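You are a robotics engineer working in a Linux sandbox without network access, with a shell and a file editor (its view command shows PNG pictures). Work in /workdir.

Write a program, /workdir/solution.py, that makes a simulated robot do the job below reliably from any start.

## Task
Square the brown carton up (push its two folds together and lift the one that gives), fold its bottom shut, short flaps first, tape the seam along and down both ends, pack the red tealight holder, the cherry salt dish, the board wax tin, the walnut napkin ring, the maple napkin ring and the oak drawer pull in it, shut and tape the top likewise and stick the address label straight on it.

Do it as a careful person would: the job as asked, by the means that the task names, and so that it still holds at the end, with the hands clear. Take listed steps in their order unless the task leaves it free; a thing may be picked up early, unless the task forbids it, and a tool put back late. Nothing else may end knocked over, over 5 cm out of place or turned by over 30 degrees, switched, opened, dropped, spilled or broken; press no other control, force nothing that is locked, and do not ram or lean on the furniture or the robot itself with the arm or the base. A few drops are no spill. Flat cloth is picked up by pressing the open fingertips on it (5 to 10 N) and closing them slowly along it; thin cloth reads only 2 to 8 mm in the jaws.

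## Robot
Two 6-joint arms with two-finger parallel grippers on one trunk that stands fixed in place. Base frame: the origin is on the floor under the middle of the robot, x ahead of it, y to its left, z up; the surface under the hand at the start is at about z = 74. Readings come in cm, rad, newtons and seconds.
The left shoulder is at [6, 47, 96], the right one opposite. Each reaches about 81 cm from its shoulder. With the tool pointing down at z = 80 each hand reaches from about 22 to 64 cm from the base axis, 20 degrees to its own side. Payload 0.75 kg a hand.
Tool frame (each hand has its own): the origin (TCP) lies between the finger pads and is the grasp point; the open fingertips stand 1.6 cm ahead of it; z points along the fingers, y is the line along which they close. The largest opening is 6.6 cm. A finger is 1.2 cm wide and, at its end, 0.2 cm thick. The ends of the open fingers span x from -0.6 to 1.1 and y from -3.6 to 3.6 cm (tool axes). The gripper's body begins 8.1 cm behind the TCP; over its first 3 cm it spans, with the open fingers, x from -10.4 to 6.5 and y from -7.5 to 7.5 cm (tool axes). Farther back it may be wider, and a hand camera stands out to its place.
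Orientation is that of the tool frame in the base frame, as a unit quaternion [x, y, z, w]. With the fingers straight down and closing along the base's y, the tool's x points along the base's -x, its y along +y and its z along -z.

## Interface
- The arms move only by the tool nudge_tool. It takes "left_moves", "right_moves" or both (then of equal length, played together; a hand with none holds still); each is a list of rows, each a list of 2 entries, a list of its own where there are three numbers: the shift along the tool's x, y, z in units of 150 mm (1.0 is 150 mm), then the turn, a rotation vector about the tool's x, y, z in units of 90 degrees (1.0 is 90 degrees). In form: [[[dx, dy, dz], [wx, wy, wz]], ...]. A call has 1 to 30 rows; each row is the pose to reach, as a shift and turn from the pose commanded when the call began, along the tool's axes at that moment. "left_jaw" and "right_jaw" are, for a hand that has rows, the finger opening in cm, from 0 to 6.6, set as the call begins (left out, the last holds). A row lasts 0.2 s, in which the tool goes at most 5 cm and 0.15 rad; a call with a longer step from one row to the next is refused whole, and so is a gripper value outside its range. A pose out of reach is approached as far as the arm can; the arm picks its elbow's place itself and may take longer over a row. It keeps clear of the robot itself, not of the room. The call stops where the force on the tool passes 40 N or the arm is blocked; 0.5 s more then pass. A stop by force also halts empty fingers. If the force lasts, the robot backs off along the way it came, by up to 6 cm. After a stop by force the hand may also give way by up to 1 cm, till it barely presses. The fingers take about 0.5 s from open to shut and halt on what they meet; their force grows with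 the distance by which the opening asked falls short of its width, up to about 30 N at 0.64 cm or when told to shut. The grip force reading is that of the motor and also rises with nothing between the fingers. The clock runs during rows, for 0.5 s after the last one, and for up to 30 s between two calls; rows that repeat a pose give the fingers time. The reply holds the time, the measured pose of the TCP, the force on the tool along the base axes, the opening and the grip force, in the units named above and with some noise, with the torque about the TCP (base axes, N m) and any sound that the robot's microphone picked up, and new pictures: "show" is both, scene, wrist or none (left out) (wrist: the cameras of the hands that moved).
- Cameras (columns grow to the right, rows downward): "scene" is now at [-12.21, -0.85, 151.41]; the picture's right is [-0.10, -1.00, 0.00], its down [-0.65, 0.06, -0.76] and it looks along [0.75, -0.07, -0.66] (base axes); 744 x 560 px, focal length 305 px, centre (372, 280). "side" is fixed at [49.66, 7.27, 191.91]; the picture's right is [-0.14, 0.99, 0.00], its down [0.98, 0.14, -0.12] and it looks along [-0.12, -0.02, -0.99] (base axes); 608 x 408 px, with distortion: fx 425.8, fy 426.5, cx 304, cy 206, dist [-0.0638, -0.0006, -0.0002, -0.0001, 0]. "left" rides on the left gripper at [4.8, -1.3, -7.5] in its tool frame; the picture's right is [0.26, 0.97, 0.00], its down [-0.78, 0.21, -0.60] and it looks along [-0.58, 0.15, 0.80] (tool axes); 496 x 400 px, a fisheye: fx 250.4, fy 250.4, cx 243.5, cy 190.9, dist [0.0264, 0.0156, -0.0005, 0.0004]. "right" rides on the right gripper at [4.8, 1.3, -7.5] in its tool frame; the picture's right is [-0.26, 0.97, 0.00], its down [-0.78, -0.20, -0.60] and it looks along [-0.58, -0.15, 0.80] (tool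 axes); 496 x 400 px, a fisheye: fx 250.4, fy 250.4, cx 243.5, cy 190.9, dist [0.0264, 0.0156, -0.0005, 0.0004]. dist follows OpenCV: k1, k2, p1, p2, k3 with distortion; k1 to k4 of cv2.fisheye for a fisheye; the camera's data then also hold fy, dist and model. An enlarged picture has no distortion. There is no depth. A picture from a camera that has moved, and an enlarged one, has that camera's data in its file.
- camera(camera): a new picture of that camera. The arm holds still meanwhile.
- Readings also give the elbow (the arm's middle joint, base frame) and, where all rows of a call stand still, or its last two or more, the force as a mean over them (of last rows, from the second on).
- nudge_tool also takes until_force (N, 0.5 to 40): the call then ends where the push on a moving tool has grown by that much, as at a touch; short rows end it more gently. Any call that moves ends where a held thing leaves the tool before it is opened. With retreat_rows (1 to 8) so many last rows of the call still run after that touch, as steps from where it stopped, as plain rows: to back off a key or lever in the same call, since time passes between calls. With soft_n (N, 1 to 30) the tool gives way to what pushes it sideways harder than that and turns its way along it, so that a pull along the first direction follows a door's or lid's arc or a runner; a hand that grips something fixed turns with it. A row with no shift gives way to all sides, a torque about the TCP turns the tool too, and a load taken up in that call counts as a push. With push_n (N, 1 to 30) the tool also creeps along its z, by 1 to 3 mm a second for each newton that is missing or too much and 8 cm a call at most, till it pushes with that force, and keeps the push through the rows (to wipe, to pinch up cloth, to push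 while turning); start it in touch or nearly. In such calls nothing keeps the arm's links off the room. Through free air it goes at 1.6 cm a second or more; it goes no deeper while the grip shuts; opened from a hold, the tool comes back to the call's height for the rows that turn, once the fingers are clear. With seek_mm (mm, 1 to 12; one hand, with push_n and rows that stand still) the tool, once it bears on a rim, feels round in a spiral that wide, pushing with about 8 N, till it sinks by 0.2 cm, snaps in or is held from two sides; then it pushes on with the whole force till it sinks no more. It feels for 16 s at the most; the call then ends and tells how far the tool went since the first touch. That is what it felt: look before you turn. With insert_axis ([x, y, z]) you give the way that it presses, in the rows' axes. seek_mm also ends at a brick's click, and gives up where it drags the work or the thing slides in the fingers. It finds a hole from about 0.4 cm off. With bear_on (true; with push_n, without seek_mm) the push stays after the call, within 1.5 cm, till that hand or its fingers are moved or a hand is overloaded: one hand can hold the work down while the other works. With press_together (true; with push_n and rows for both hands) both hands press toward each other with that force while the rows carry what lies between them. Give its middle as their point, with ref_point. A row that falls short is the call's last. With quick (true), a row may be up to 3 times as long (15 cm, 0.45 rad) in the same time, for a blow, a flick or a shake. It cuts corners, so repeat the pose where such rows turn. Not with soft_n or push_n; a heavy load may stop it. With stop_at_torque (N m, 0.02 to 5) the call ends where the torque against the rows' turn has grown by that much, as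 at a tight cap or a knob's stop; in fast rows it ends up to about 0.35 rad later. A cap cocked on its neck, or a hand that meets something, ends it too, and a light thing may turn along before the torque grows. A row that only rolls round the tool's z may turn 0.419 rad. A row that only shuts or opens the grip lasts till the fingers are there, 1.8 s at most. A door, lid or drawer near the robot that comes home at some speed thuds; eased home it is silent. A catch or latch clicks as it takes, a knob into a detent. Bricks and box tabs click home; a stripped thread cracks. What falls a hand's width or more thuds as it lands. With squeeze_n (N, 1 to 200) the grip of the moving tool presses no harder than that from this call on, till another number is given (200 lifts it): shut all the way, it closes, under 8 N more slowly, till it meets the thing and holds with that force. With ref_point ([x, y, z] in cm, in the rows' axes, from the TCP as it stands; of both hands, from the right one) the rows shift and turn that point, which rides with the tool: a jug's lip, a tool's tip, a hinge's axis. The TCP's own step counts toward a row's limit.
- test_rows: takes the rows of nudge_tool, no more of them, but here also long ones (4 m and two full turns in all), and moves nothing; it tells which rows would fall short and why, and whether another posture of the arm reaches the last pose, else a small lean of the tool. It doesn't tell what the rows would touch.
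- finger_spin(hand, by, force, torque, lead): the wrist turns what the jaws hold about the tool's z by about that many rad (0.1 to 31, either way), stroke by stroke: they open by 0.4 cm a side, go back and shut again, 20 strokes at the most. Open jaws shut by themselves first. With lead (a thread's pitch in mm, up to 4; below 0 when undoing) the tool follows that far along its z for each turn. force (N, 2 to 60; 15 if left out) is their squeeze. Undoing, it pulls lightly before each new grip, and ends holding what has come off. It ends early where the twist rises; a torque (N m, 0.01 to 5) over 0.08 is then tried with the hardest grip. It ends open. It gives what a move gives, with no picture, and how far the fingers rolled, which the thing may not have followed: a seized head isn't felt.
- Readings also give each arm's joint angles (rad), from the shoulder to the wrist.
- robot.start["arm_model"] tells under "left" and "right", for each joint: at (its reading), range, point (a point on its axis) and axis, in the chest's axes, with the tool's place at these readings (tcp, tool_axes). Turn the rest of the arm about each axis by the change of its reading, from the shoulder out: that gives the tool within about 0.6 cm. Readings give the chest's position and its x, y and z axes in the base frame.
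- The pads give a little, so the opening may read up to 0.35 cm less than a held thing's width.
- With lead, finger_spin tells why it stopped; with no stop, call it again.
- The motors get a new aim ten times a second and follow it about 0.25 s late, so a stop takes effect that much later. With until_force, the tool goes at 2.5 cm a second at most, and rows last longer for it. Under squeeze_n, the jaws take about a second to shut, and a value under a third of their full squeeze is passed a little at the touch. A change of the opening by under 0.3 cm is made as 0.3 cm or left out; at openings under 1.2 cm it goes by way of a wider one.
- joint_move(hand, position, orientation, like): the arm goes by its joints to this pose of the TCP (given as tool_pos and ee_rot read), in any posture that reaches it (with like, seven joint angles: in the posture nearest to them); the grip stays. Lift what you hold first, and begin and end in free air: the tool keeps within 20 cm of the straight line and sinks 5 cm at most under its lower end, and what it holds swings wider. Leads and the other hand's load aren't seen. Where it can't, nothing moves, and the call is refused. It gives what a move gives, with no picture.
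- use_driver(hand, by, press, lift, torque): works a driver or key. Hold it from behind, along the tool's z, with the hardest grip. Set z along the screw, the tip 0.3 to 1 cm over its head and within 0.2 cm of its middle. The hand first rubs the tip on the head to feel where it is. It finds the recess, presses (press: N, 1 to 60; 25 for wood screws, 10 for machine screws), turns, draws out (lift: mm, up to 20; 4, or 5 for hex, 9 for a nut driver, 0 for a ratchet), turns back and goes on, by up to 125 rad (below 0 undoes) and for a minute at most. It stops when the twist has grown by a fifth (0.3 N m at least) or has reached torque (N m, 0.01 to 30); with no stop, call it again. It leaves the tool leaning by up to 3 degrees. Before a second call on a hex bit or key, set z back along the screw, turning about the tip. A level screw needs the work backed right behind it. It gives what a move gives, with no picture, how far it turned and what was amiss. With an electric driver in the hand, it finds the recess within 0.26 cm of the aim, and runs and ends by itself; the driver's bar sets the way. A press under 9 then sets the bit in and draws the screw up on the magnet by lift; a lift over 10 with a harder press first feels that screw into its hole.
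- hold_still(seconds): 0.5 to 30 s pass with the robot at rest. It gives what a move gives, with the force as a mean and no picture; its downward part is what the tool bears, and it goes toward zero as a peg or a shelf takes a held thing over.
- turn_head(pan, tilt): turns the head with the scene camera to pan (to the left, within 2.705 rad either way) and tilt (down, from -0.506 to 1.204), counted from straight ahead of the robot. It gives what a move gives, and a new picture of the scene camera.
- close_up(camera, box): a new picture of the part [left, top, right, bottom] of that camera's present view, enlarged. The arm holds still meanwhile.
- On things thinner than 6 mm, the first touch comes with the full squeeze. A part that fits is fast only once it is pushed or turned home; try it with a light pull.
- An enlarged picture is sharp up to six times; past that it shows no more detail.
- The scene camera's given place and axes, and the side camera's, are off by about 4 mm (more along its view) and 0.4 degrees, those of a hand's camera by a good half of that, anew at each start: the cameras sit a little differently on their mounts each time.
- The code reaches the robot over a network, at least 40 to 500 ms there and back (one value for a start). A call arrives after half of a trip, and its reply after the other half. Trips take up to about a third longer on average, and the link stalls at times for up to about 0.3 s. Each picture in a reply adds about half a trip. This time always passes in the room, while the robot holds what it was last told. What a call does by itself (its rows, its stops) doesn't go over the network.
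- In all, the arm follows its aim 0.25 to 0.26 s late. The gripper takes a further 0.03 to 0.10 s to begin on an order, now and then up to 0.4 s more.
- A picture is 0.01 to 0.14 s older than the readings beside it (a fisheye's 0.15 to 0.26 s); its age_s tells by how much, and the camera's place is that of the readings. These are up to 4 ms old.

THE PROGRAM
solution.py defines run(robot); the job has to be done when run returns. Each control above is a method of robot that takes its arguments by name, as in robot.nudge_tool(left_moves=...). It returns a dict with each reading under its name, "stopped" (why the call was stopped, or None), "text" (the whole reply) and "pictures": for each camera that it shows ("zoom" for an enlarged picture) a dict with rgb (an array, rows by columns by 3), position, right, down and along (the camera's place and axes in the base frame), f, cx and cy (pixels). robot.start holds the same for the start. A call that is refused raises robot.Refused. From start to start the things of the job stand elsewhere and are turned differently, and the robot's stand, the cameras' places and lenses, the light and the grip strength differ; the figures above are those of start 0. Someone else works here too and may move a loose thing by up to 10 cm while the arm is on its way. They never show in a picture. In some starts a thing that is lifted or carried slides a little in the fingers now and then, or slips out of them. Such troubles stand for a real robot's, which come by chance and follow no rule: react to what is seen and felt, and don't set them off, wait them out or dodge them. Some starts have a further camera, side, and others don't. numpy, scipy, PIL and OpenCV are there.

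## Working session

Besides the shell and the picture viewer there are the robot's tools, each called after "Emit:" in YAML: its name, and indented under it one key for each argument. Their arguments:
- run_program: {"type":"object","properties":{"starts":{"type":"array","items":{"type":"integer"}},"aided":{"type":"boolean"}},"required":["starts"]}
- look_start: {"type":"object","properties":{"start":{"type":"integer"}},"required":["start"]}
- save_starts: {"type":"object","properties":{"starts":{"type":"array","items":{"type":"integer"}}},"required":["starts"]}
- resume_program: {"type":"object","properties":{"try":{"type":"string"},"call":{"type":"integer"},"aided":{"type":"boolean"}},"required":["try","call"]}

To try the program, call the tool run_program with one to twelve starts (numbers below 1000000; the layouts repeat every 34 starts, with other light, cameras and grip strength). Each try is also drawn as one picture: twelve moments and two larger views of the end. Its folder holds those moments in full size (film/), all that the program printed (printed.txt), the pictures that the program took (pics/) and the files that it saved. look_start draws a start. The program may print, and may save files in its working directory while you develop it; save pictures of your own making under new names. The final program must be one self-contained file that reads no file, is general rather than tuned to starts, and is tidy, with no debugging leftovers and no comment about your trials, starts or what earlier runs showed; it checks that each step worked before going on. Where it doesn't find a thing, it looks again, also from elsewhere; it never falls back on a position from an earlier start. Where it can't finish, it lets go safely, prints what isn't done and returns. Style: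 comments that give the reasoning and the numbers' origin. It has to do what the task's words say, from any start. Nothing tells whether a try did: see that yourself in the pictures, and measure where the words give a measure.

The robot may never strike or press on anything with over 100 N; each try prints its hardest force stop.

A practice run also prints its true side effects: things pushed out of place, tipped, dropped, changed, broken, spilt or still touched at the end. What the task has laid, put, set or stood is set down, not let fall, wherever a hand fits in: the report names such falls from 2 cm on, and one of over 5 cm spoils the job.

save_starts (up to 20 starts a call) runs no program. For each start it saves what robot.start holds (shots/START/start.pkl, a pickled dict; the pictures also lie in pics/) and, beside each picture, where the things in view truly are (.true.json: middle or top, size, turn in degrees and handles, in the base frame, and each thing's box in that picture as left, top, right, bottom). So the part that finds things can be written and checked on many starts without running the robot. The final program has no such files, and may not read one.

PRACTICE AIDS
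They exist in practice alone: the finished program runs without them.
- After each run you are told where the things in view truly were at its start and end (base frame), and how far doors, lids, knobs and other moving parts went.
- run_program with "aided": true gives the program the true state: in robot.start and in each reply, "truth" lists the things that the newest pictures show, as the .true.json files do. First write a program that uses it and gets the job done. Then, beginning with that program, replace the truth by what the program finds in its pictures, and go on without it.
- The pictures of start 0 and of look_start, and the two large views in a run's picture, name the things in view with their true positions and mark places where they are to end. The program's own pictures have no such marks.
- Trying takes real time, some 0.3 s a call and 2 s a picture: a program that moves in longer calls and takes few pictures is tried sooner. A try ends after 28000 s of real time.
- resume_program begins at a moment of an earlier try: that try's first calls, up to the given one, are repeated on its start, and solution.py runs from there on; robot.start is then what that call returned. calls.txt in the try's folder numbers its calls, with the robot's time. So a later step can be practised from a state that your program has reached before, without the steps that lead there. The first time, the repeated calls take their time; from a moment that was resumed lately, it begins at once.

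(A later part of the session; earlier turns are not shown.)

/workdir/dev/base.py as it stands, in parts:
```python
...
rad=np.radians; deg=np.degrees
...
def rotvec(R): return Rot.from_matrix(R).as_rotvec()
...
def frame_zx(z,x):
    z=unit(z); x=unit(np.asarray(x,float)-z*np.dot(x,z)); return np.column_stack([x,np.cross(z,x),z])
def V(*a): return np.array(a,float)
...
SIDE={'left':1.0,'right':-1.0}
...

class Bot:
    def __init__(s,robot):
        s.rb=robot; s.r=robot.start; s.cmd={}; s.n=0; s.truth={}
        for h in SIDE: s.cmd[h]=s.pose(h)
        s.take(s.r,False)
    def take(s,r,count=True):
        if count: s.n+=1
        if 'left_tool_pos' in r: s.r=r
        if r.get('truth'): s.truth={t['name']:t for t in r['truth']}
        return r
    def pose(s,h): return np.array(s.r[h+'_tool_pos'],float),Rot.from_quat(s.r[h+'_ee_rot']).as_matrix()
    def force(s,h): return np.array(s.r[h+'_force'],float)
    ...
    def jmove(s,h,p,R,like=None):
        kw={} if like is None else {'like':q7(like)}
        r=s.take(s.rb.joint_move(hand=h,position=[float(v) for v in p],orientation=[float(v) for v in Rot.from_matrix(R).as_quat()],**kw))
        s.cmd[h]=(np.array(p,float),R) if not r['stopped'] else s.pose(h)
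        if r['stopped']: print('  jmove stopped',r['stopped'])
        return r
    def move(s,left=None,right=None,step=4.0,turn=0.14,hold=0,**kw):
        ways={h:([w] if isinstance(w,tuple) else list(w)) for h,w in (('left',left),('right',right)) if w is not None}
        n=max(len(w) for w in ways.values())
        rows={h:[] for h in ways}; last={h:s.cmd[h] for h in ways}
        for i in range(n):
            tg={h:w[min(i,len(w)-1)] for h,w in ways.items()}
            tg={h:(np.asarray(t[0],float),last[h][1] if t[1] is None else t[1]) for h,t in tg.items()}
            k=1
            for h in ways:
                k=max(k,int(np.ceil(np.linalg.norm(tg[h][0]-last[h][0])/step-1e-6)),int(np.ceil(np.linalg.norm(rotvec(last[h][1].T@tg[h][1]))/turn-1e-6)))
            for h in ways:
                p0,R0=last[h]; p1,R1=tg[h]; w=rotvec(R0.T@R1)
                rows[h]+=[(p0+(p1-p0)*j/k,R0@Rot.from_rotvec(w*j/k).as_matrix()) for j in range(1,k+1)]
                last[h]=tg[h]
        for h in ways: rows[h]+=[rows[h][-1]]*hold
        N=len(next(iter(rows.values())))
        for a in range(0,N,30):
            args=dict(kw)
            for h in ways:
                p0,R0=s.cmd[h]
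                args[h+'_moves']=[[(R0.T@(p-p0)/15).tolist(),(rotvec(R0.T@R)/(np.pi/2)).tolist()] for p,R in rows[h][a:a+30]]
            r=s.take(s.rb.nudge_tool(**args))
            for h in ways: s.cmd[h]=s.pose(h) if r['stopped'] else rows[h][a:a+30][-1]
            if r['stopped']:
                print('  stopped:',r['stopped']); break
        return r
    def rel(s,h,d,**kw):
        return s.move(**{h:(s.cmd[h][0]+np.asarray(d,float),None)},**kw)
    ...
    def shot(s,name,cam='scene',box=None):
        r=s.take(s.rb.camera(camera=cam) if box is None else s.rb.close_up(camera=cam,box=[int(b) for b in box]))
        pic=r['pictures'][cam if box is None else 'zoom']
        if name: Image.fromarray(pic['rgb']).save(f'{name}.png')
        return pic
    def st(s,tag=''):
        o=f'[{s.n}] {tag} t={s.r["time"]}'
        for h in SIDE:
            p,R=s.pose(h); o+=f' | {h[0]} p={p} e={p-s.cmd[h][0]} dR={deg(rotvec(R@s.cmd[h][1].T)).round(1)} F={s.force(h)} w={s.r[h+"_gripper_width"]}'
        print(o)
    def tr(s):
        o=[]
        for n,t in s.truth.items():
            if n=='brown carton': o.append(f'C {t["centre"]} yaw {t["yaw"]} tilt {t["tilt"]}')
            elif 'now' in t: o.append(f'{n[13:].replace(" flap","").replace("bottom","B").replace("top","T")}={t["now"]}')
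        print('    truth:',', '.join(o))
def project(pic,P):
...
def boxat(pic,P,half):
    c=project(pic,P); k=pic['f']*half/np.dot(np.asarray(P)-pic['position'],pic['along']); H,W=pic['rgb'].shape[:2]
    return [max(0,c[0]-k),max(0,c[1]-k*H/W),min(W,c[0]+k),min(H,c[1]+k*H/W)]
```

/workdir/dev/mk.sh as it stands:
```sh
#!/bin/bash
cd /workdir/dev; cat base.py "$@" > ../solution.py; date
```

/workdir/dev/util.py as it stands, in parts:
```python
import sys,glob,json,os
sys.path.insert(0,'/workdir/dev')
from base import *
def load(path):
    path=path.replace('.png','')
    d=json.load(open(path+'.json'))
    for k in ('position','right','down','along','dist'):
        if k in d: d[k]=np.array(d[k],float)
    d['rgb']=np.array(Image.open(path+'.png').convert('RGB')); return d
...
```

```bash
cd /workdir; cat $(ls -d runs/* | tail -1)/printed.txt; python3 dev/util.py 3 600 'g_*.png' tip.png
```

```text
[1]  t=1.9 | l p=[ 37.24  35.52 102.63] e=[ 0.01  0.03 -0.01] dR=[-0.   0.  -0.1] F=[1.5 0.  0.8] w=6.6 | r p=[ 35.23 -34.89 104.39] e=[ 0.23  0.11 -0.61] dR=[-0.6  1.1 -0.1] F=[4.2 1.7 0.7] w=6.6
[2] horizontal t=4.8 | l p=[ 41.92   7.17 109.14] e=[-0.08  0.17 -0.86] dR=[ 1.   0.7 -0.2] F=[-3.3  3.   0.5] w=6.6 | r p=[ 35.17 -34.92 104.31] e=[ 0.17  0.08 -0.69] dR=[-0.7  1.3 -0.1] F=[3.6 1.  0.5] w=6.6
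[8] rolled t=10.8 | l p=[ 42.01   7.11 109.1 ] e=[ 0.01  0.11 -0.9 ] dR=[ 0.8  0.8 -0.2] F=[-0.1  0.8 -0.4] w=0.0 | r p=[ 35.09 -34.96 104.32] e=[ 0.09  0.04 -0.68] dR=[-0.7  1.3 -0.1] F=[2.5 1.  0.4] w=6.6
14.470225811004639
[14] above t=17.2 | l p=[31.73 31.9  85.14] e=[-0.27 -0.1   0.14] dR=[-0.3  0.2 -0.1] F=[ 0.4 -0.4  1.6] w=0.0 | r p=[ 35.04 -34.99 104.33] e=[ 0.04  0.01 -0.67] dR=[-0.7  1.3 -0.1] F=[ 1.  -0.1 -0.4] w=6.6
  stopped: stopped in row 3 (left hand): the force on the tool changed by as much as was asked; the commanded pose now lies on the row's line, as far along as the tool got
[15] touch t=22.0 | l p=[31.76 32.22 75.65] e=[0. 0. 0.] dR=[0. 0. 0.] F=[-0.2  0.5 -0.6] w=0.0 | r p=[ 35.02 -35.   104.35] e=[ 0.02  0.   -0.65] dR=[-0.7  1.1 -0.1] F=[1.  0.3 0.3] w=6.6
time: 22.0
left_tool_pos: [31.76, 32.22, 75.65]
left_ee_rot: [0.001, 1.0, 0.002, -0.006]
left_force: [-0.2, 0.5, -0.6]
left_moment: [-0.07, -0.04, 0.02]
left_gripper_width: 0.0
left_grasp_force: 22.8
left_joint angles: [0.52, 0.351, 0.0, 2.304, 0.005, 0.501, 0.513]
left_elbow: [19.79, 39.09, 122.11]
right_tool_pos: [35.02, -35.0, 104.35]
right_ee_rot: [0.001, 1.0, -0.006, -0.01]
right_force: [1.0, 0.3, 0.3]
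right_moment: [-0.02, 0.1, -0.01]
right_gripper_width: 6.6
right_grasp_force: 0.0
right_joint angles: [0.394, -0.131, 0.0, 1.775, -0.002, 1.522, 0.394]
right_elbow: [7.81, -46.2, 126.48]
left joints allow a turn about the tool's z of: [3.491, -2.443]
chest position: [0.0, -0.01, 96.0]
chest axes: [[1.0, 0.0, 0.0], [0.0, 1.0, 0.0], [0.0, 0.0, 1.0]]
head pan, tilt: [-0.099, 0.714]
stopped in row 3 (left hand): the force on the tool changed by as much as was asked; the commanded pose now lies on the row's line, as far along as the tool got
[16] still t=23.7 | l p=[31.76 32.22 75.64] e=[ 0.    0.   -0.01] dR=[0. 0. 0.] F=[ 1.   0.  -0.3] w=0.0 | r p=[ 35.02 -35.   104.34] e=[ 0.02  0.   -0.66] dR=[-0.7  1.1 -0.1] F=[0.  0.2 1. ] w=6.6
[17] up 3 t=24.6 | l p=[31.48 32.38 78.1 ] e=[-0.28  0.16 -0.55] dR=[ 0.3  0.6 -0. ] F=[ 0.1 -0.9 -2.4] w=0.0 | r p=[ 35.02 -35.   104.34] e=[ 0.02  0.   -0.66] dR=[-0.7  1.1 -0.1] F=[0.7 0.4 1.3] w=6.6
[18] down 1.5 t=25.4 | l p=[31.7  32.26 77.28] e=[-0.06  0.04  0.13] dR=[ 0.1  0.1 -0. ] F=[-1.   0.9  2.6] w=0.0 | r p=[ 35.02 -34.99 104.34] e=[ 0.02  0.01 -0.66] dR=[-0.7  1.1 -0.1] F=[ 0.6 -0.3  0.8] w=6.6
[19] down .4 t=26.7 | l p=[31.74 32.19 76.84] e=[-0.02 -0.03  0.09] dR=[ 0.1 -0.  -0. ] F=[-2.1  1.   1.7] w=0.0 | r p=[ 35.02 -34.99 104.34] e=[ 0.02  0.01 -0.66] dR=[-0.7  1.1 -0.1] F=[0.7 0.6 1. ] w=6.6
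[20] down .4 t=28.0 | l p=[31.79 32.13 76.51] e=[ 0.03 -0.09  0.16] dR=[-0.  -0.2 -0. ] F=[-0.6  1.6  2. ] w=0.0 | r p=[ 35.02 -34.99 104.34] e=[ 0.02  0.01 -0.66] dR=[-0.7  1.1 -0.1] F=[ 0.4 -0.8  0.1] w=6.6
[21] down .4 t=29.2 | l p=[31.73 32.16 76.01] e=[-0.03 -0.06  0.06] dR=[ 0.1 -0.  -0. ] F=[-1.2  0.7  0.9] w=0.0 | r p=[ 35.02 -34.99 104.34] e=[ 0.02  0.01 -0.66] dR=[-0.7  1.1 -0.1] F=[-0.1 -0.2  0.5] w=6.6
[22] down .4 t=30.5 | l p=[31.79 32.13 75.69] e=[ 0.03 -0.09  0.14] dR=[-0.  -0.2 -0. ] F=[-0.6  0.7  1. ] w=0.0 | r p=[ 35.02 -34.99 104.33] e=[ 0.02  0.01 -0.67] dR=[-0.7  1.1 -0.1] F=[ 0.4  0.2 -0.1] w=6.6
[23] down .4 t=31.8 | l p=[31.81 32.14 75.58] e=[ 0.05 -0.08  0.43] dR=[-0.  -0.2 -0. ] F=[-7.4  4.8 22.7] w=0.0 | r p=[ 35.02 -34.99 104.33] e=[ 0.02  0.01 -0.67] dR=[-0.7  1.1 -0.1] F=[1.2 0.1 0.3] w=6.6
[24] down .4 t=33.0 | l p=[31.82 32.15 75.56] e=[ 0.06 -0.07  0.81] dR=[-0.1 -0.2  0. ] F=[-10.    5.8  36.7] w=0.0 | r p=[ 35.03 -34.99 104.33] e=[ 0.03  0.01 -0.67] dR=[-0.6  1.1 -0.1] F=[0.5 0.9 0.5] w=6.6
  stopped: stopped in row 2 (left hand): the force on the tool passed its limit at 53 N (the readings are from after the stop); the commanded pose is now the measured one
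[25] down .4 t=34.0 | l p=[31.78 32.25 75.68] e=[0. 0. 0.] dR=[0. 0. 0.] F=[-0.2  0.7  1.4] w=0.0 | r p=[ 35.03 -34.99 104.33] e=[ 0.03  0.01 -0.67] dR=[-0.6  1.1 -0.1] F=[0.3 0.6 0.8] w=6.6
[26] down .4 t=35.3 | l p=[31.84 32.15 75.62] e=[ 0.06 -0.1   0.34] dR=[-0.2 -0.3  0. ] F=[-4.2  2.4 12.9] w=0.0 | r p=[ 35.03 -34.99 104.33] e=[ 0.03  0.01 -0.67] dR=[-0.6  1.1 -0.1] F=[1.  0.1 0.6] w=6.6
[28] up t=36.9 | l p=[31.08 32.2  82.47] e=[-0.7  -0.05 -0.81] dR=[0.2 0.6 0.1] F=[ 0.7  0.3 -2.8] w=0.0 | r p=[ 35.03 -34.99 104.33] e=[ 0.03  0.01 -0.67] dR=[-0.6  1.  -0.1] F=[0.9 0.9 0.1] w=6.6
left hand would fall short: row 2 (row 2: joint 2 at its end (1 is at the shoulder); short by 27.8 cm and 0.0 rad; no clear posture reaches the last pose from here)
30.1250319480896
7
```

View /tmp/m.png

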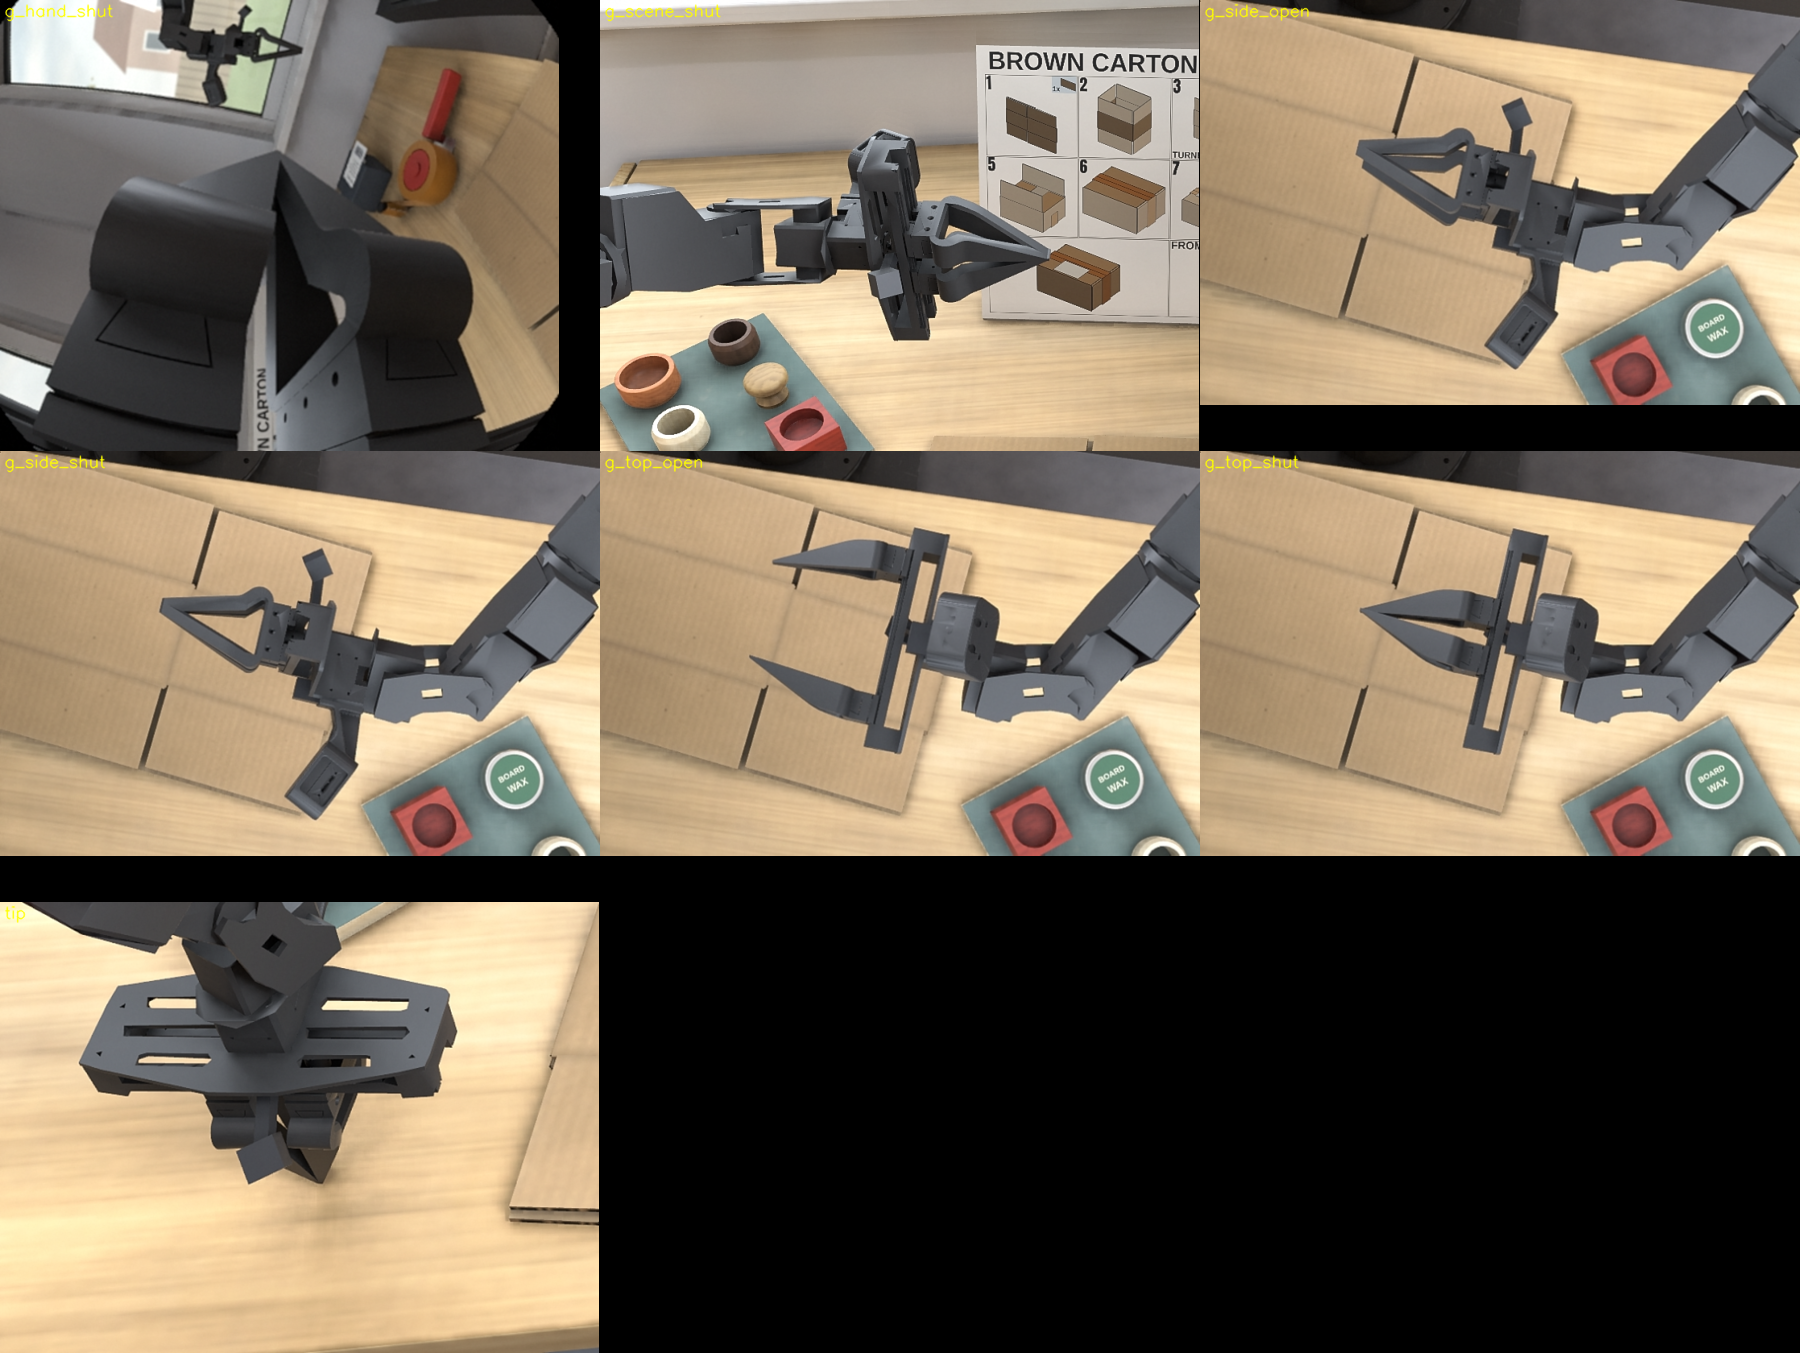

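```bash
cd /workdir; ls runs/004_start0/pics | grep zoom.png; python3 - <<'E'
import sys; sys.path.insert(0,'/workdir/dev')
from util import *
def rect(pic,o,a,b,ra,rb,s=36):
    A,B=np.meshgrid(np.arange(ra[0],ra[1],1/s),np.arange(rb[0],rb[1],1/s))
    uv=project(pic,o+A[...,None]*a+B[...,None]*b).astype(np.float32)
    im=cv2.remap(pic['rgb'],uv[...,0],uv[...,1],cv2.INTER_CUBIC)
    im=np.clip(255*(im/255.)**0.6,0,255).astype(np.uint8)
    for v in range(ra[0],ra[1],2):
        x=int((v-ra[0])*s); cv2.line(im,(x,0),(x,9999),(0,0,255),1); cv2.putText(im,str(v),(x+2,12),0,0.45,(200,0,0),1)
    for v in range(rb[0],rb[1],2):
        y=int((v-rb[0])*s); cv2.line(im,(0,y),(9999,y),(0,0,255),1); cv2.putText(im,str(v),(2,y+12),0,0.45,(200,0,0),1)
    return im
p=load('/workdir/runs/004_start0/pics/009_zoom'); a=rect(p,V(42,7.1,109.1),-Y,-X,(-24,4),(-14,10),30)
p=load('/workdir/runs/004_start0/pics/005_zoom'); b=rect(p,V(42,7.1,109.1),-Y,X,(-24,4),(-12,12),30)
cv2.imwrite('/tmp/m.png',np.hstack([a,b])[...,::-1])
E
```

```text
005_zoom.png
007_zoom.png
010_zoom.png
011_zoom.png
014_zoom.png
032_zoom.pngTraceback (most recent call last):
  File "<stdin>", line 13, in <module>
  File "/workdir/dev/util.py", line 6, in load
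    d=json.load(open(path+'.json'))
                ~~~~^^^^^^^^^^^^^^
FileNotFoundError: [Errno 2] No such file or directory: '/workdir/runs/004_start0/pics/009_zoom.json'
```

View /tmp/m.png

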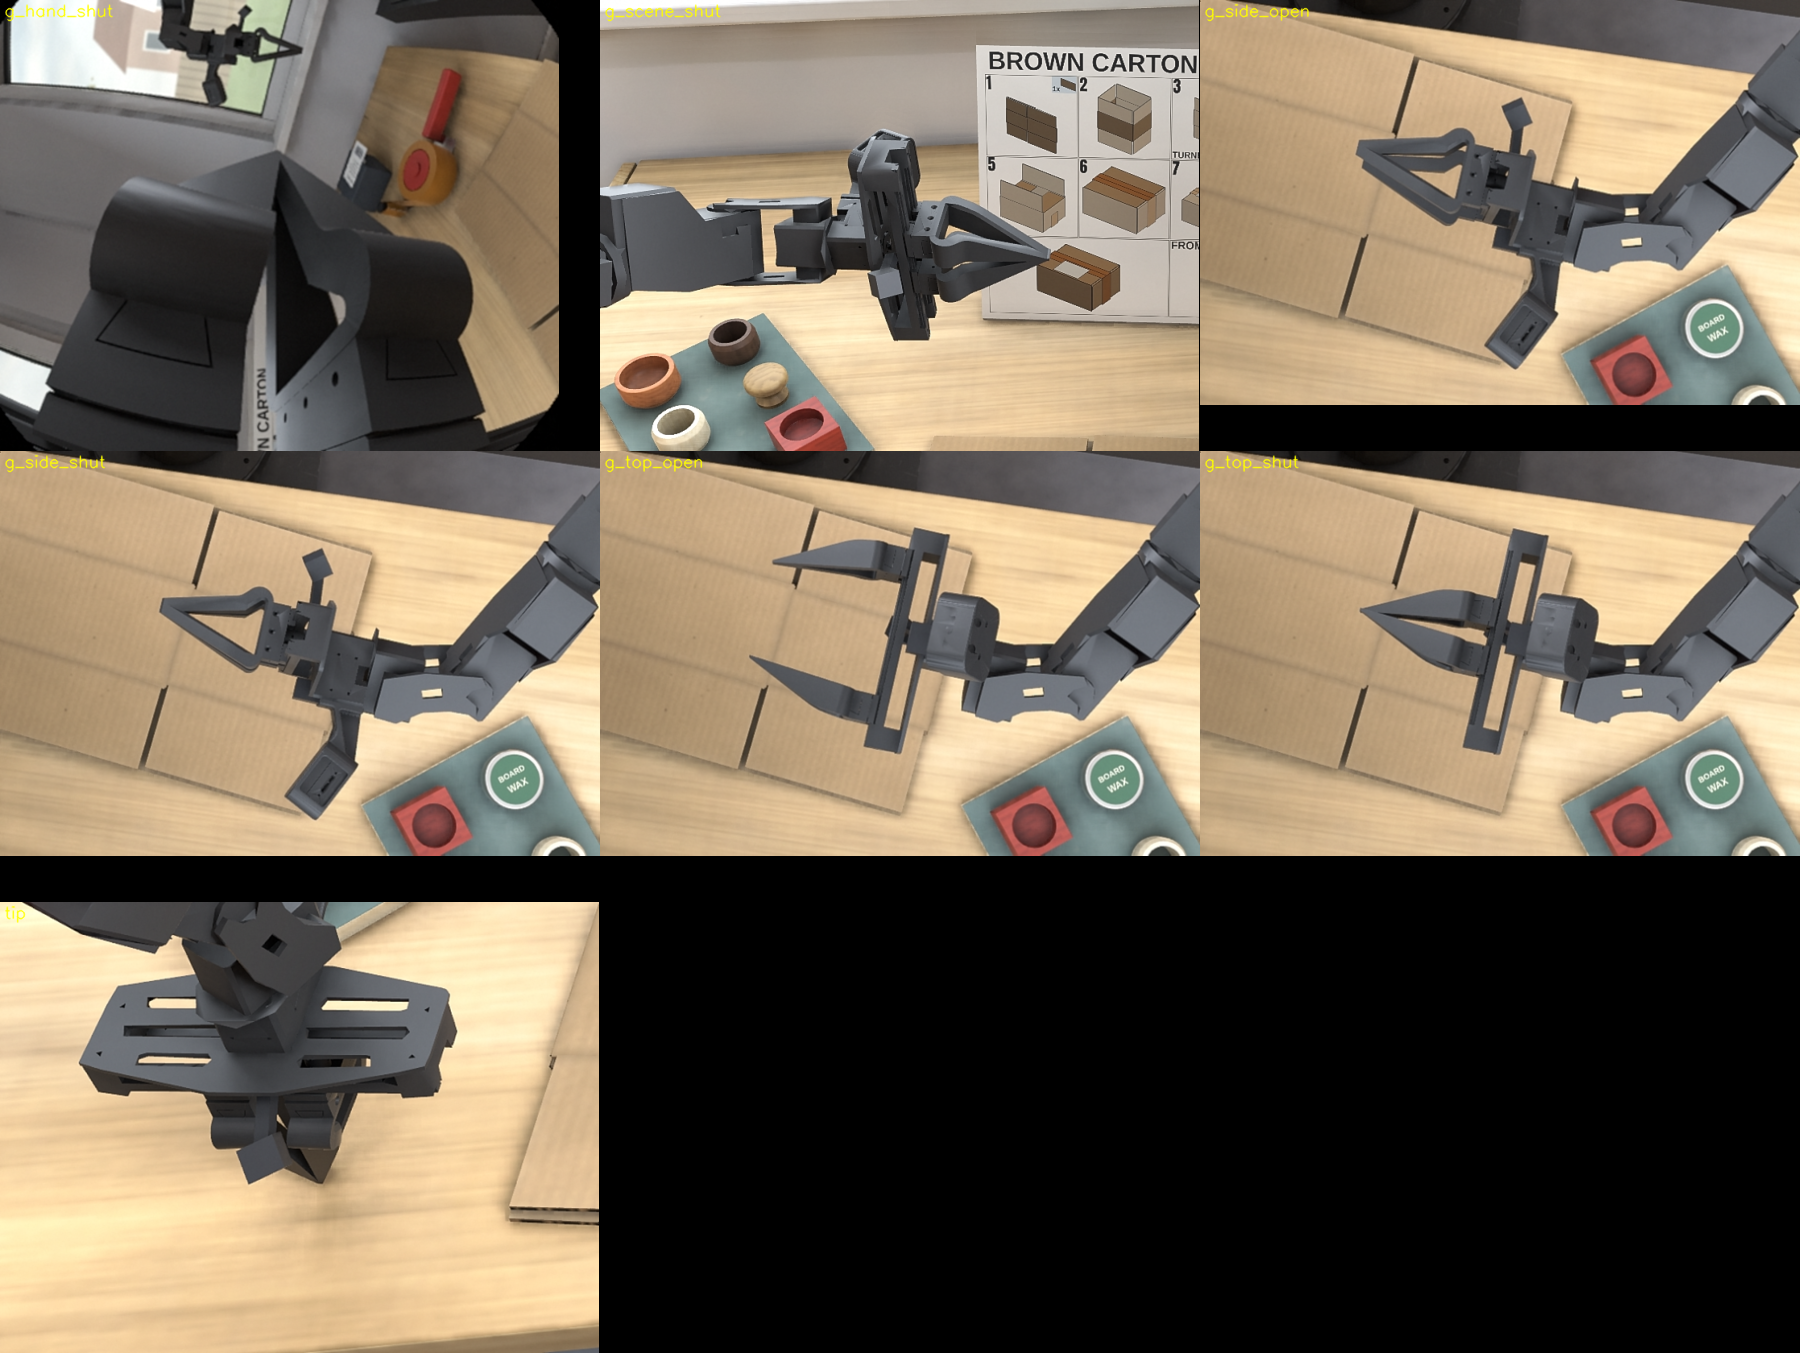

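```bash
cd /workdir; cat >> dev/util.py <<'E'
def rect(pic,o,a,b,ra,rb,s=36,grid=2,gamma=0.6):
    A,B=np.meshgrid(np.arange(ra[0],ra[1],1/s),np.arange(rb[0],rb[1],1/s))
    uv=project(pic,o+A[...,None]*a+B[...,None]*b).astype(np.float32)
    im=cv2.remap(pic['rgb'],uv[...,0],uv[...,1],cv2.INTER_CUBIC)
    im=np.clip(255*(im/255.)**gamma,0,255).astype(np.uint8)
    if grid:
        for v in range(ra[0],ra[1],grid):
            x=int((v-ra[0])*s); cv2.line(im,(x,0),(x,9999),(0,0,255),1); cv2.putText(im,str(v),(x+2,12),0,0.45,(200,0,0),1)
        for v in range(rb[0],rb[1],grid):
            y=int((v-rb[0])*s); cv2.line(im,(0,y),(9999,y),(0,0,255),1); cv2.putText(im,str(v),(2,y+12),0,0.45,(200,0,0),1)
    return im
E
python3 - <<'E'
import sys; sys.path.insert(0,'/workdir/dev')
from util import *
p=load('/workdir/runs/004_start0/pics/010_zoom'); a=rect(p,V(42,7.1,109.1),-Y,-X,(-24,4),(-14,10),26)
p=load('/workdir/runs/004_start0/pics/007_zoom'); b=rect(p,V(42,7.1,109.1),-Y,X,(-24,4),(-12,12),26)
cv2.imwrite('/tmp/m.png',np.hstack([a,b])[...,::-1])
E
```

```text
(no output)
```

View /tmp/m.png

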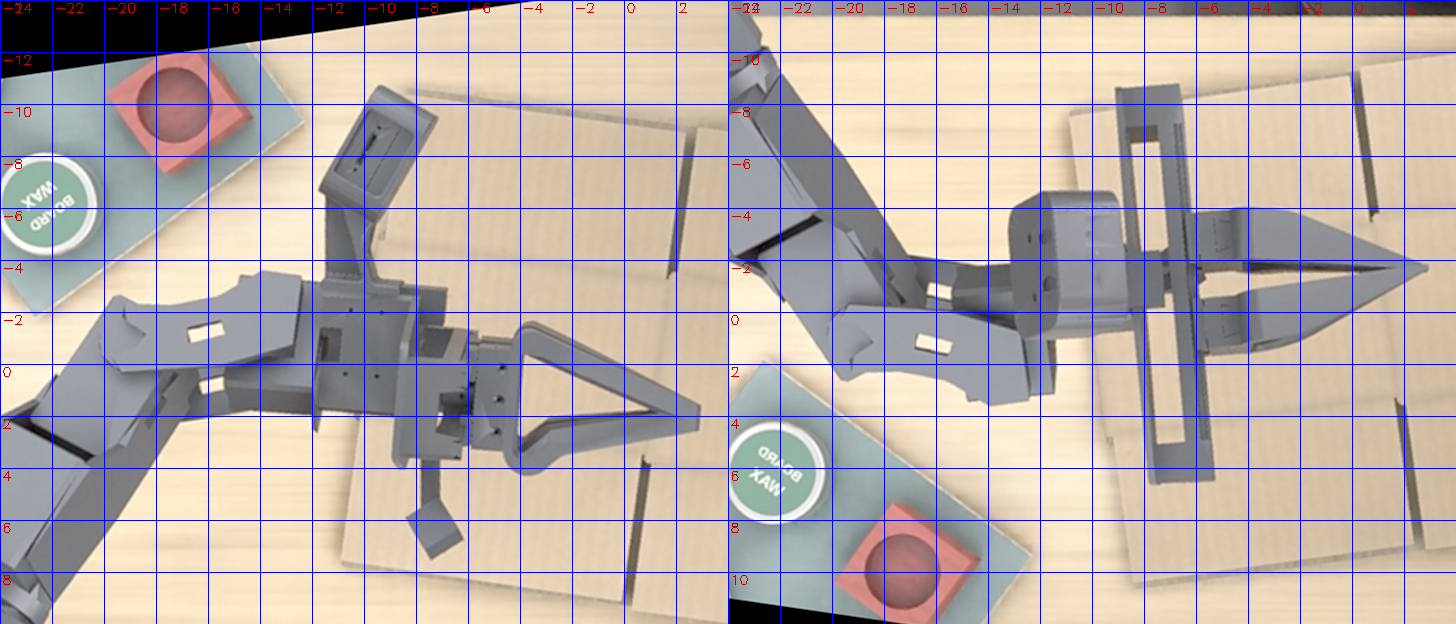

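```bash
cd /workdir/dev
python3 - <<'E'
s=open('base.py').read()
s=s.replace("class Bot:","def log(*a):\n    with open('log.txt','a') as f: print(*a,file=f)\nclass Bot:")
s=s.replace("print('  stopped:',r['stopped'])","log('  stopped:',r['stopped'][:110])").replace("print('  jmove","log('  jmove").replace("print('    truth:'","log('    truth:'")
s=s.replace("""    def st(s,tag=''):
        o=f'[{s.n}] {tag} t={s.r["time"]}'
        for h in SIDE:
            p,R=s.pose(h); o+=f' | {h[0]} p={p} e={p-s.cmd[h][0]} dR={deg(rotvec(R@s.cmd[h][1].T)).round(1)} F={s.force(h)} w={s.r[h+"_gripper_width"]}'
        print(o)""","""    def st(s,tag='',hands='lr'):
        o=f'[{s.n}] {tag}'; f=lambda v,n=1:','.join(f'{x:.{n}f}' for x in v)
        for h in SIDE:
            if h[0] in hands:
                p,R=s.pose(h); o+=f' | {h[0]} p={f(p)} e={f(p-s.cmd[h][0])} F={f(s.force(h),0)} w={s.r[h+"_gripper_width"]}'
        log(o)""")
open('base.py','w').write(s)
E
cat > e2.py <<'E'
def run(robot):
    b=Bot(robot)
    c=b.truth['brown carton']; a=rad(c['yaw']); u=V(np.cos(a),np.sin(a),0); v=np.cross(Z,u)
    c0=V(*c['centre']); c0[2]=74; A=c0-11*u; B=c0+11*u; C=B+16*u
    def tilt(d,t): return frame_zx(-Z*np.cos(t)+d*np.sin(t),-d)
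    def tip(p,R): return (p-R[:,2]*1.6,R)
    RL=tilt(u,rad(20)); RR=tilt(-u,rad(20))
    b.move(left=tip(A-2*u+12*Z,RL),right=tip(C+2*u+12*Z,RR),left_jaw=5,right_jaw=5); b.st()
    b.move(left=tip(A-2*u+2*Z,RL),right=tip(C+2*u+2*Z,RR)); b.st()
    for h in SIDE:
        b.rel(h,-4*Z,until_force=4); b.st('down')
        b.rel(h,0.35*Z)
    b.rel('left',2.2*u); b.st('left in'); 
    sc=b.shot('s0'); box=boxat(sc,B+8*Z,32); b.tr()
    b.rel('right',-4*u,until_force=8); b.st('right in'); b.tr()
    b.shot('s1','scene',box); b.tr()
    pl,pr=b.cmd['left'][0],b.cmd['right'][0]
    for t in (5,10,20,30,45,60,75,90,100,110):
        th=rad(t); sh=u*min(1,t/60)*6
        RL2=tilt(u,rad(20+min(1,t/70)*32))
        b.move(left=tip(pl+RL[:,2]*1.6+sh+0.3*Z*min(1,t/70),RL2),right=(pr+16*((np.cos(th)-1)*u+np.sin(th)*Z)-0.3*u+sh,RR),step=1.5); b.st(f'th {t}')
        if t in (20,60,90,110): b.shot(f's2_{t:03d}','scene',box)
        b.tr()
    b.rel('right',6*u+3*Z); b.st('release'); b.tr()
    b.rel('right',8*u+8*Z); b.shot('s3','scene',box); b.tr()
    b.take(robot.hold_still(seconds=10)); b.tr()
    log(json.dumps([t for t in b.truth.values() if 'carton' in t['name']]))
E
./mk.sh e2.py
cat > L <<'E'
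#!/bin/bash
cd /workdir; d=$(ls -d runs/* | sort -t/ -k2 -n | tail -1); echo $d; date; cat $d/log.txt | cut -c1-${1:-260}; tail -n 12 $d/printed.txt | cut -c1-300
E
chmod +x L
```

```text
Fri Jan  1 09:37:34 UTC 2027
```

Emit:
run_program:
  starts: [0]
  aided: true

```text
start 0: the program ran to its end; ended at 41 s after 28 calls; force stops 0; side effects: carton left is still touched; picture: runs/005_start0/film.png
truly, at the start (base frame, cm): brown carton middle [39.8, 10.6, 74.2], turned -98.0 degrees; red tealight holder middle [53.3, 31.2, 76.9], turned 126.0 degrees; brown carton inside top [35.4, 11.3, 82.3], turned -98.0 degrees; cherry salt dish middle [62.1, 48.6, 76.7], turned 126.0 degrees; board wax tin middle [48.1, 38.3, 76.3], turned 126.0 degrees; walnut napkin ring middle [67.3, 41.5, 76.7], turned 126.0 degrees; maple napkin ring middle [55.1, 43.5, 76.7], turned 126.0 degrees; oak drawer pull middle [60.3, 36.3, 76.9], turned 126.0 degrees; address label middle [55.0, -46.5, 81.5], turned -88.0 degrees; brown carton back bottom flap middle [28.6, -3.9, 75.1], turned to 0.0 degrees (shut 90.0, open 0.0); brown carton back wall middle [37.6, -5.2, 75.1], turned to 178.0 degrees (shut 90.0, open 0.0); brown carton front bottom flap middle [30.8, 11.9, 74.2], turned to 0.0 degrees (shut 90.0, open 0.0); brown carton left bottom flap middle [31.6, 14.8, 74.8], turned to 0.0 degrees (shut 90.0, open 0.0); brown carton left wall middle [40.3, 13.6, 74.8], turned to 2.0 degrees (shut 90.0, open 0.0); brown carton back top flap middle [46.7, -6.5, 75.1], turned to 0.0 degrees (shut 90.0, open 0.0); brown carton front top flap middle [48.9, 9.4, 74.2], turned to 0.0 degrees (shut 90.0, open 0.0)
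truly, at the end (base frame, cm): brown carton middle [39.6, 8.6, 74.2], turned -103.0 degrees; red tealight holder middle [53.3, 31.2, 76.9], turned 126.0 degrees; brown carton inside top [35.3, 9.5, 82.3], turned -103.0 degrees; cherry salt dish middle [62.1, 48.6, 76.7], turned 126.0 degrees; board wax tin middle [48.1, 38.3, 76.3], turned 126.0 degrees; walnut napkin ring middle [67.3, 41.5, 76.7], turned 126.0 degrees; maple napkin ring middle [55.1, 43.5, 76.7], turned 126.0 degrees; oak drawer pull middle [60.3, 36.3, 76.9], turned 126.0 degrees; address label middle [55.0, -46.5, 81.5], turned -88.0 degrees; brown carton left wall middle [40.3, 11.5, 74.8], turned to 2.0 degrees (shut 90.0, open 0.0); brown carton left bottom flap middle [31.8, 13.4, 74.8], turned to 0.0 degrees (shut 90.0, open 0.0); brown carton left top flap middle [48.8, 9.6, 74.8], turned to 0.0 degrees (shut 90.0, open 0.0); brown carton front bottom flap middle [30.7, 10.6, 74.2], turned to 0.0 degrees (shut 90.0, open 0.0); brown carton front top flap middle [48.5, 6.6, 74.2], turned to 0.0 degrees (shut 90.0, open 0.0); brown carton back wall middle [36.1, -7.0, 75.1], turned to 178.0 degrees (shut 90.0, open 0.0); brown carton back bottom flap middle [27.2, -5.1, 75.1], turned to 0.0 degrees (shut 90.0, open 0.0)
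truly, parts that move: brown carton back bottom flap turns from 90 (shut) to 0 (open) degrees: 0 at the start, 0 to 0 on the way, 0 at the end; brown carton back wall turns from 90 (shut) to 0 (open) degrees: 178 at the start, 178 to 178 on the way, 178 at the end; brown carton front bottom flap turns from 90 (shut) to 0 (open) degrees: 0 at the start, 0 to 0 on the way, 0 at the end; brown carton left bottom flap turns from 90 (shut) to 0 (open) degrees: 0 at the start, 0 to 0 on the way, 0 at the end; brown carton left wall turns from 90 (shut) to 0 (open) degrees: 2 at the start, 2 to 2 on the way, 2 at the end; brown carton back top flap turns from 90 (shut) to 0 (open) degrees: 0 at the start, 0 to 0 on the way, 0 at the end; brown carton front top flap turns from 90 (shut) to 0 (open) degrees: 0 at the start, 0 to 0 on the way, 0 at the end; brown carton left top flap turns from 90 (shut) to 0 (open) degrees: 0 at the start, 0 to 0 on the way, 0 at the end
```

```bash
cd /workdir; dev/L; python3 dev/util.py 3 480 's[1-3]*.png'
```

```text
runs/005_start0
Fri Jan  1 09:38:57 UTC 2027
[1]  | l p=41.6,24.3,87.8 e=-0.1,0.3,0.3 F=-4,1,2 w=4.99 | r p=35.5,-18.6,87.2 e=-0.2,0.1,-0.4 F=4,3,-1 w=4.99
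[2]  | l p=42.1,24.1,78.3 e=0.4,0.0,0.8 F=1,-0,2 w=4.99 | r p=35.8,-18.4,78.0 e=0.1,0.3,0.5 F=1,1,1 w=4.99
  stopped: stopped in row 1 (left hand): the force on the tool changed by as much as was asked; the commanded pose now li
[3] down | l p=42.2,24.1,76.2 e=0.0,0.0,0.0 F=-3,1,4 w=4.94 | r p=35.7,-18.4,77.9 e=0.0,0.2,0.4 F=-1,0,0 w=4.99
  stopped: stopped in row 1 (right hand): the force on the tool changed by as much as was asked; the commanded pose now l
[5] down | l p=42.1,24.1,76.2 e=-0.0,0.0,-0.3 F=1,1,0 w=4.99 | r p=35.7,-18.4,75.6 e=0.0,0.0,0.0 F=-1,-1,3 w=4.97
[7] left in | l p=41.6,22.0,76.4 e=-0.3,0.1,-0.1 F=-4,2,1 w=4.99 | r p=35.6,-18.5,75.7 e=-0.0,-0.1,-0.3 F=1,-0,-2 w=4.99
    truth: C [39.8, 10.0, 74.2] yaw -99.0 tilt 0, left wall=2.0, left B=0.0, left T=0.0, back wall=178.0, front B=0.0, front T=0.0
  stopped: stopped in row 1 (right hand): the force on the tool changed by as much as was asked; the commanded pose now l
[9] right in | l p=42.1,22.6,76.4 e=0.2,0.7,-0.1 F=2,0,-0 w=4.99 | r p=36.2,-16.5,75.8 e=0.0,0.0,0.0 F=1,2,-1 w=4.99
    truth: C [40.0, 10.8, 74.2] yaw -102.0 tilt 0, left wall=2.0, left B=0.0, back wall=178.0, left T=0.0, back T=0.0, front B=0.0
    truth: C [40.0, 10.8, 74.2] yaw -102.0 tilt 0, left wall=2.0, left B=0.0, back wall=178.0, left T=0.0, back T=0.0, front B=0.0
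[11] th 5 | l p=41.9,22.0,76.7 e=0.1,0.5,0.1 F=-2,2,2 w=4.99 | r p=36.2,-16.8,76.7 e=-0.0,-0.1,-0.4 F=3,2,-4 w=4.99
    truth: C [39.9, 10.6, 74.2] yaw -102.0 tilt 0, left wall=2.0, left B=0.0, back wall=178.0, left T=0.0, back T=0.0, front B=0.0
[12] th 10 | l p=42.1,21.6,76.8 e=0.3,0.6,0.3 F=-1,1,2 w=4.99 | r p=36.0,-16.9,78.3 e=-0.2,0.0,-0.3 F=3,3,-2 w=4.99
    truth: C [40.0, 10.5, 74.2] yaw -102.0 tilt 0, left wall=2.0, left B=0.0, left T=0.0, back wall=178.0, front B=0.0, back T=0.0
[13] th 20 | l p=42.2,20.6,77.0 e=0.6,0.5,0.5 F=0,0,2 w=4.99 | r p=35.7,-17.2,80.9 e=-0.4,0.0,-0.4 F=2,2,-2 w=4.99
    truth: C [39.9, 10.1, 74.2] yaw -103.0 tilt 0, left wall=2.0, left B=0.0, left T=0.0, front B=0.0, back wall=178.0, front T=0.0
[15] th 30 | l p=42.0,19.7,77.0 e=0.5,0.4,0.5 F=-1,1,2 w=4.99 | r p=35.4,-17.5,82.9 e=-0.7,-0.4,-0.9 F=-0,0,-3 w=4.99
    truth: C [39.9, 10.0, 74.2] yaw -103.0 tilt 0, left wall=2.0, left B=0.0, left T=0.0, front B=0.0, front T=0.0, back wall=178.0
[16] th 45 | l p=41.8,18.4,77.0 e=0.5,0.5,0.5 F=1,1,3 w=4.99 | r p=35.8,-16.5,86.3 e=-0.5,-0.5,-0.8 F=0,-1,-3 w=4.99
    truth: C [39.9, 9.8, 74.2] yaw -103.0 tilt 0, left wall=2.0, left B=0.0, left T=0.0, front B=0.0, front T=0.0, back wall=178.0
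[17] th 60 | l p=41.6,17.5,76.8 e=0.5,0.9,0.4 F=-2,3,4 w=4.99 | r p=36.1,-14.7,88.7 e=-0.5,-0.5,-0.9 F=0,0,-3 w=4.99
    truth: C [39.7, 8.7, 74.2] yaw -103.0 tilt 0, left wall=2.0, left B=0.0, left T=0.0, front B=0.0, front T=0.0, back wall=178.0, back T=0.0
[19] th 75 | l p=41.5,17.0,76.7 e=0.4,0.4,0.4 F=-0,0,2 w=4.99 | r p=36.7,-10.8,91.4 e=-0.4,-0.4,0.2 F=-4,-3,-1 w=4.99
    truth: C [39.6, 8.6, 74.2] yaw -103.0 tilt 0, left wall=2.0, left B=0.0, left T=0.0, front B=0.0, front T=0.0, back wall=178.0, back T=0.0
[20] th 90 | l p=41.5,17.0,76.7 e=0.4,0.4,0.4 F=-0,1,3 w=4.99 | r p=37.3,-6.6,91.9 e=-0.3,-0.3,0.1 F=-4,-4,-1 w=4.99
    truth: C [39.6, 8.6, 74.2] yaw -103.0 tilt 0, left wall=2.0, left B=0.0, left T=0.0, front B=0.0, front T=0.0, back wall=178.0, back T=0.0
[22] th 100 | l p=41.5,17.0,76.7 e=0.4,0.4,0.4 F=-1,-0,3 w=4.99 | r p=37.8,-3.9,91.7 e=-0.3,-0.3,0.1 F=-3,-4,-1 w=4.99
    truth: C [39.6, 8.6, 74.2] yaw -103.0 tilt 0, left wall=2.0, left B=0.0, left T=0.0, front B=0.0, front T=0.0, back wall=178.0, back T=0.0
[23] th 110 | l p=41.5,17.0,76.7 e=0.4,0.4,0.4 F=-0,-0,4 w=4.99 | r p=38.2,-1.4,91.1 e=-0.2,-0.5,0.3 F=-3,-4,-0 w=4.99
    truth: C [39.6, 8.6, 74.2] yaw -103.0 tilt 0, left wall=2.0, left B=0.0, left T=0.0, front B=0.0, front T=0.0, back wall=178.0, back T=0.0
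[25] release | l p=41.5,17.0,76.7 e=0.4,0.4,0.4 F=0,0,3 w=4.99 | r p=37.5,-7.1,93.2 e=-0.1,-0.3,-0.5 F=4,4,-0 w=4.99
    truth: C [39.6, 8.6, 74.2] yaw -103.0 tilt 0, left wall=2.0, left B=0.0, left T=0.0, front B=0.0, front T=0.0, back wall=178.0, back T=0.0
    truth: C [39.6, 8.6, 74.2] yaw -103.0 tilt 0, left wall=2.0, left B=0.0, left T=0.0, front B=0.0, front T=0.0, back wall=178.0, back B=0.0
    truth: C [39.6, 8.6, 74.2] yaw -103.0 tilt 0, left wall=2.0, left B=0.0, left T=0.0, front B=0.0, front T=0.0, back wall=178.0, back B=0.0
[{"name": "brown carton", "centre": [39.6, 8.6, 74.2], "size": [22.0, 10.1, 0.4], "yaw": -103.0, "tilt": 0, "foot_top_z": [74.0, 74.3]}, {"name": "brown carton inside", "top": [35.3, 9.5, 82.3], "size": [20.8, 14.8], "yaw": -103.0}, {"name": "brown carton left
6
```

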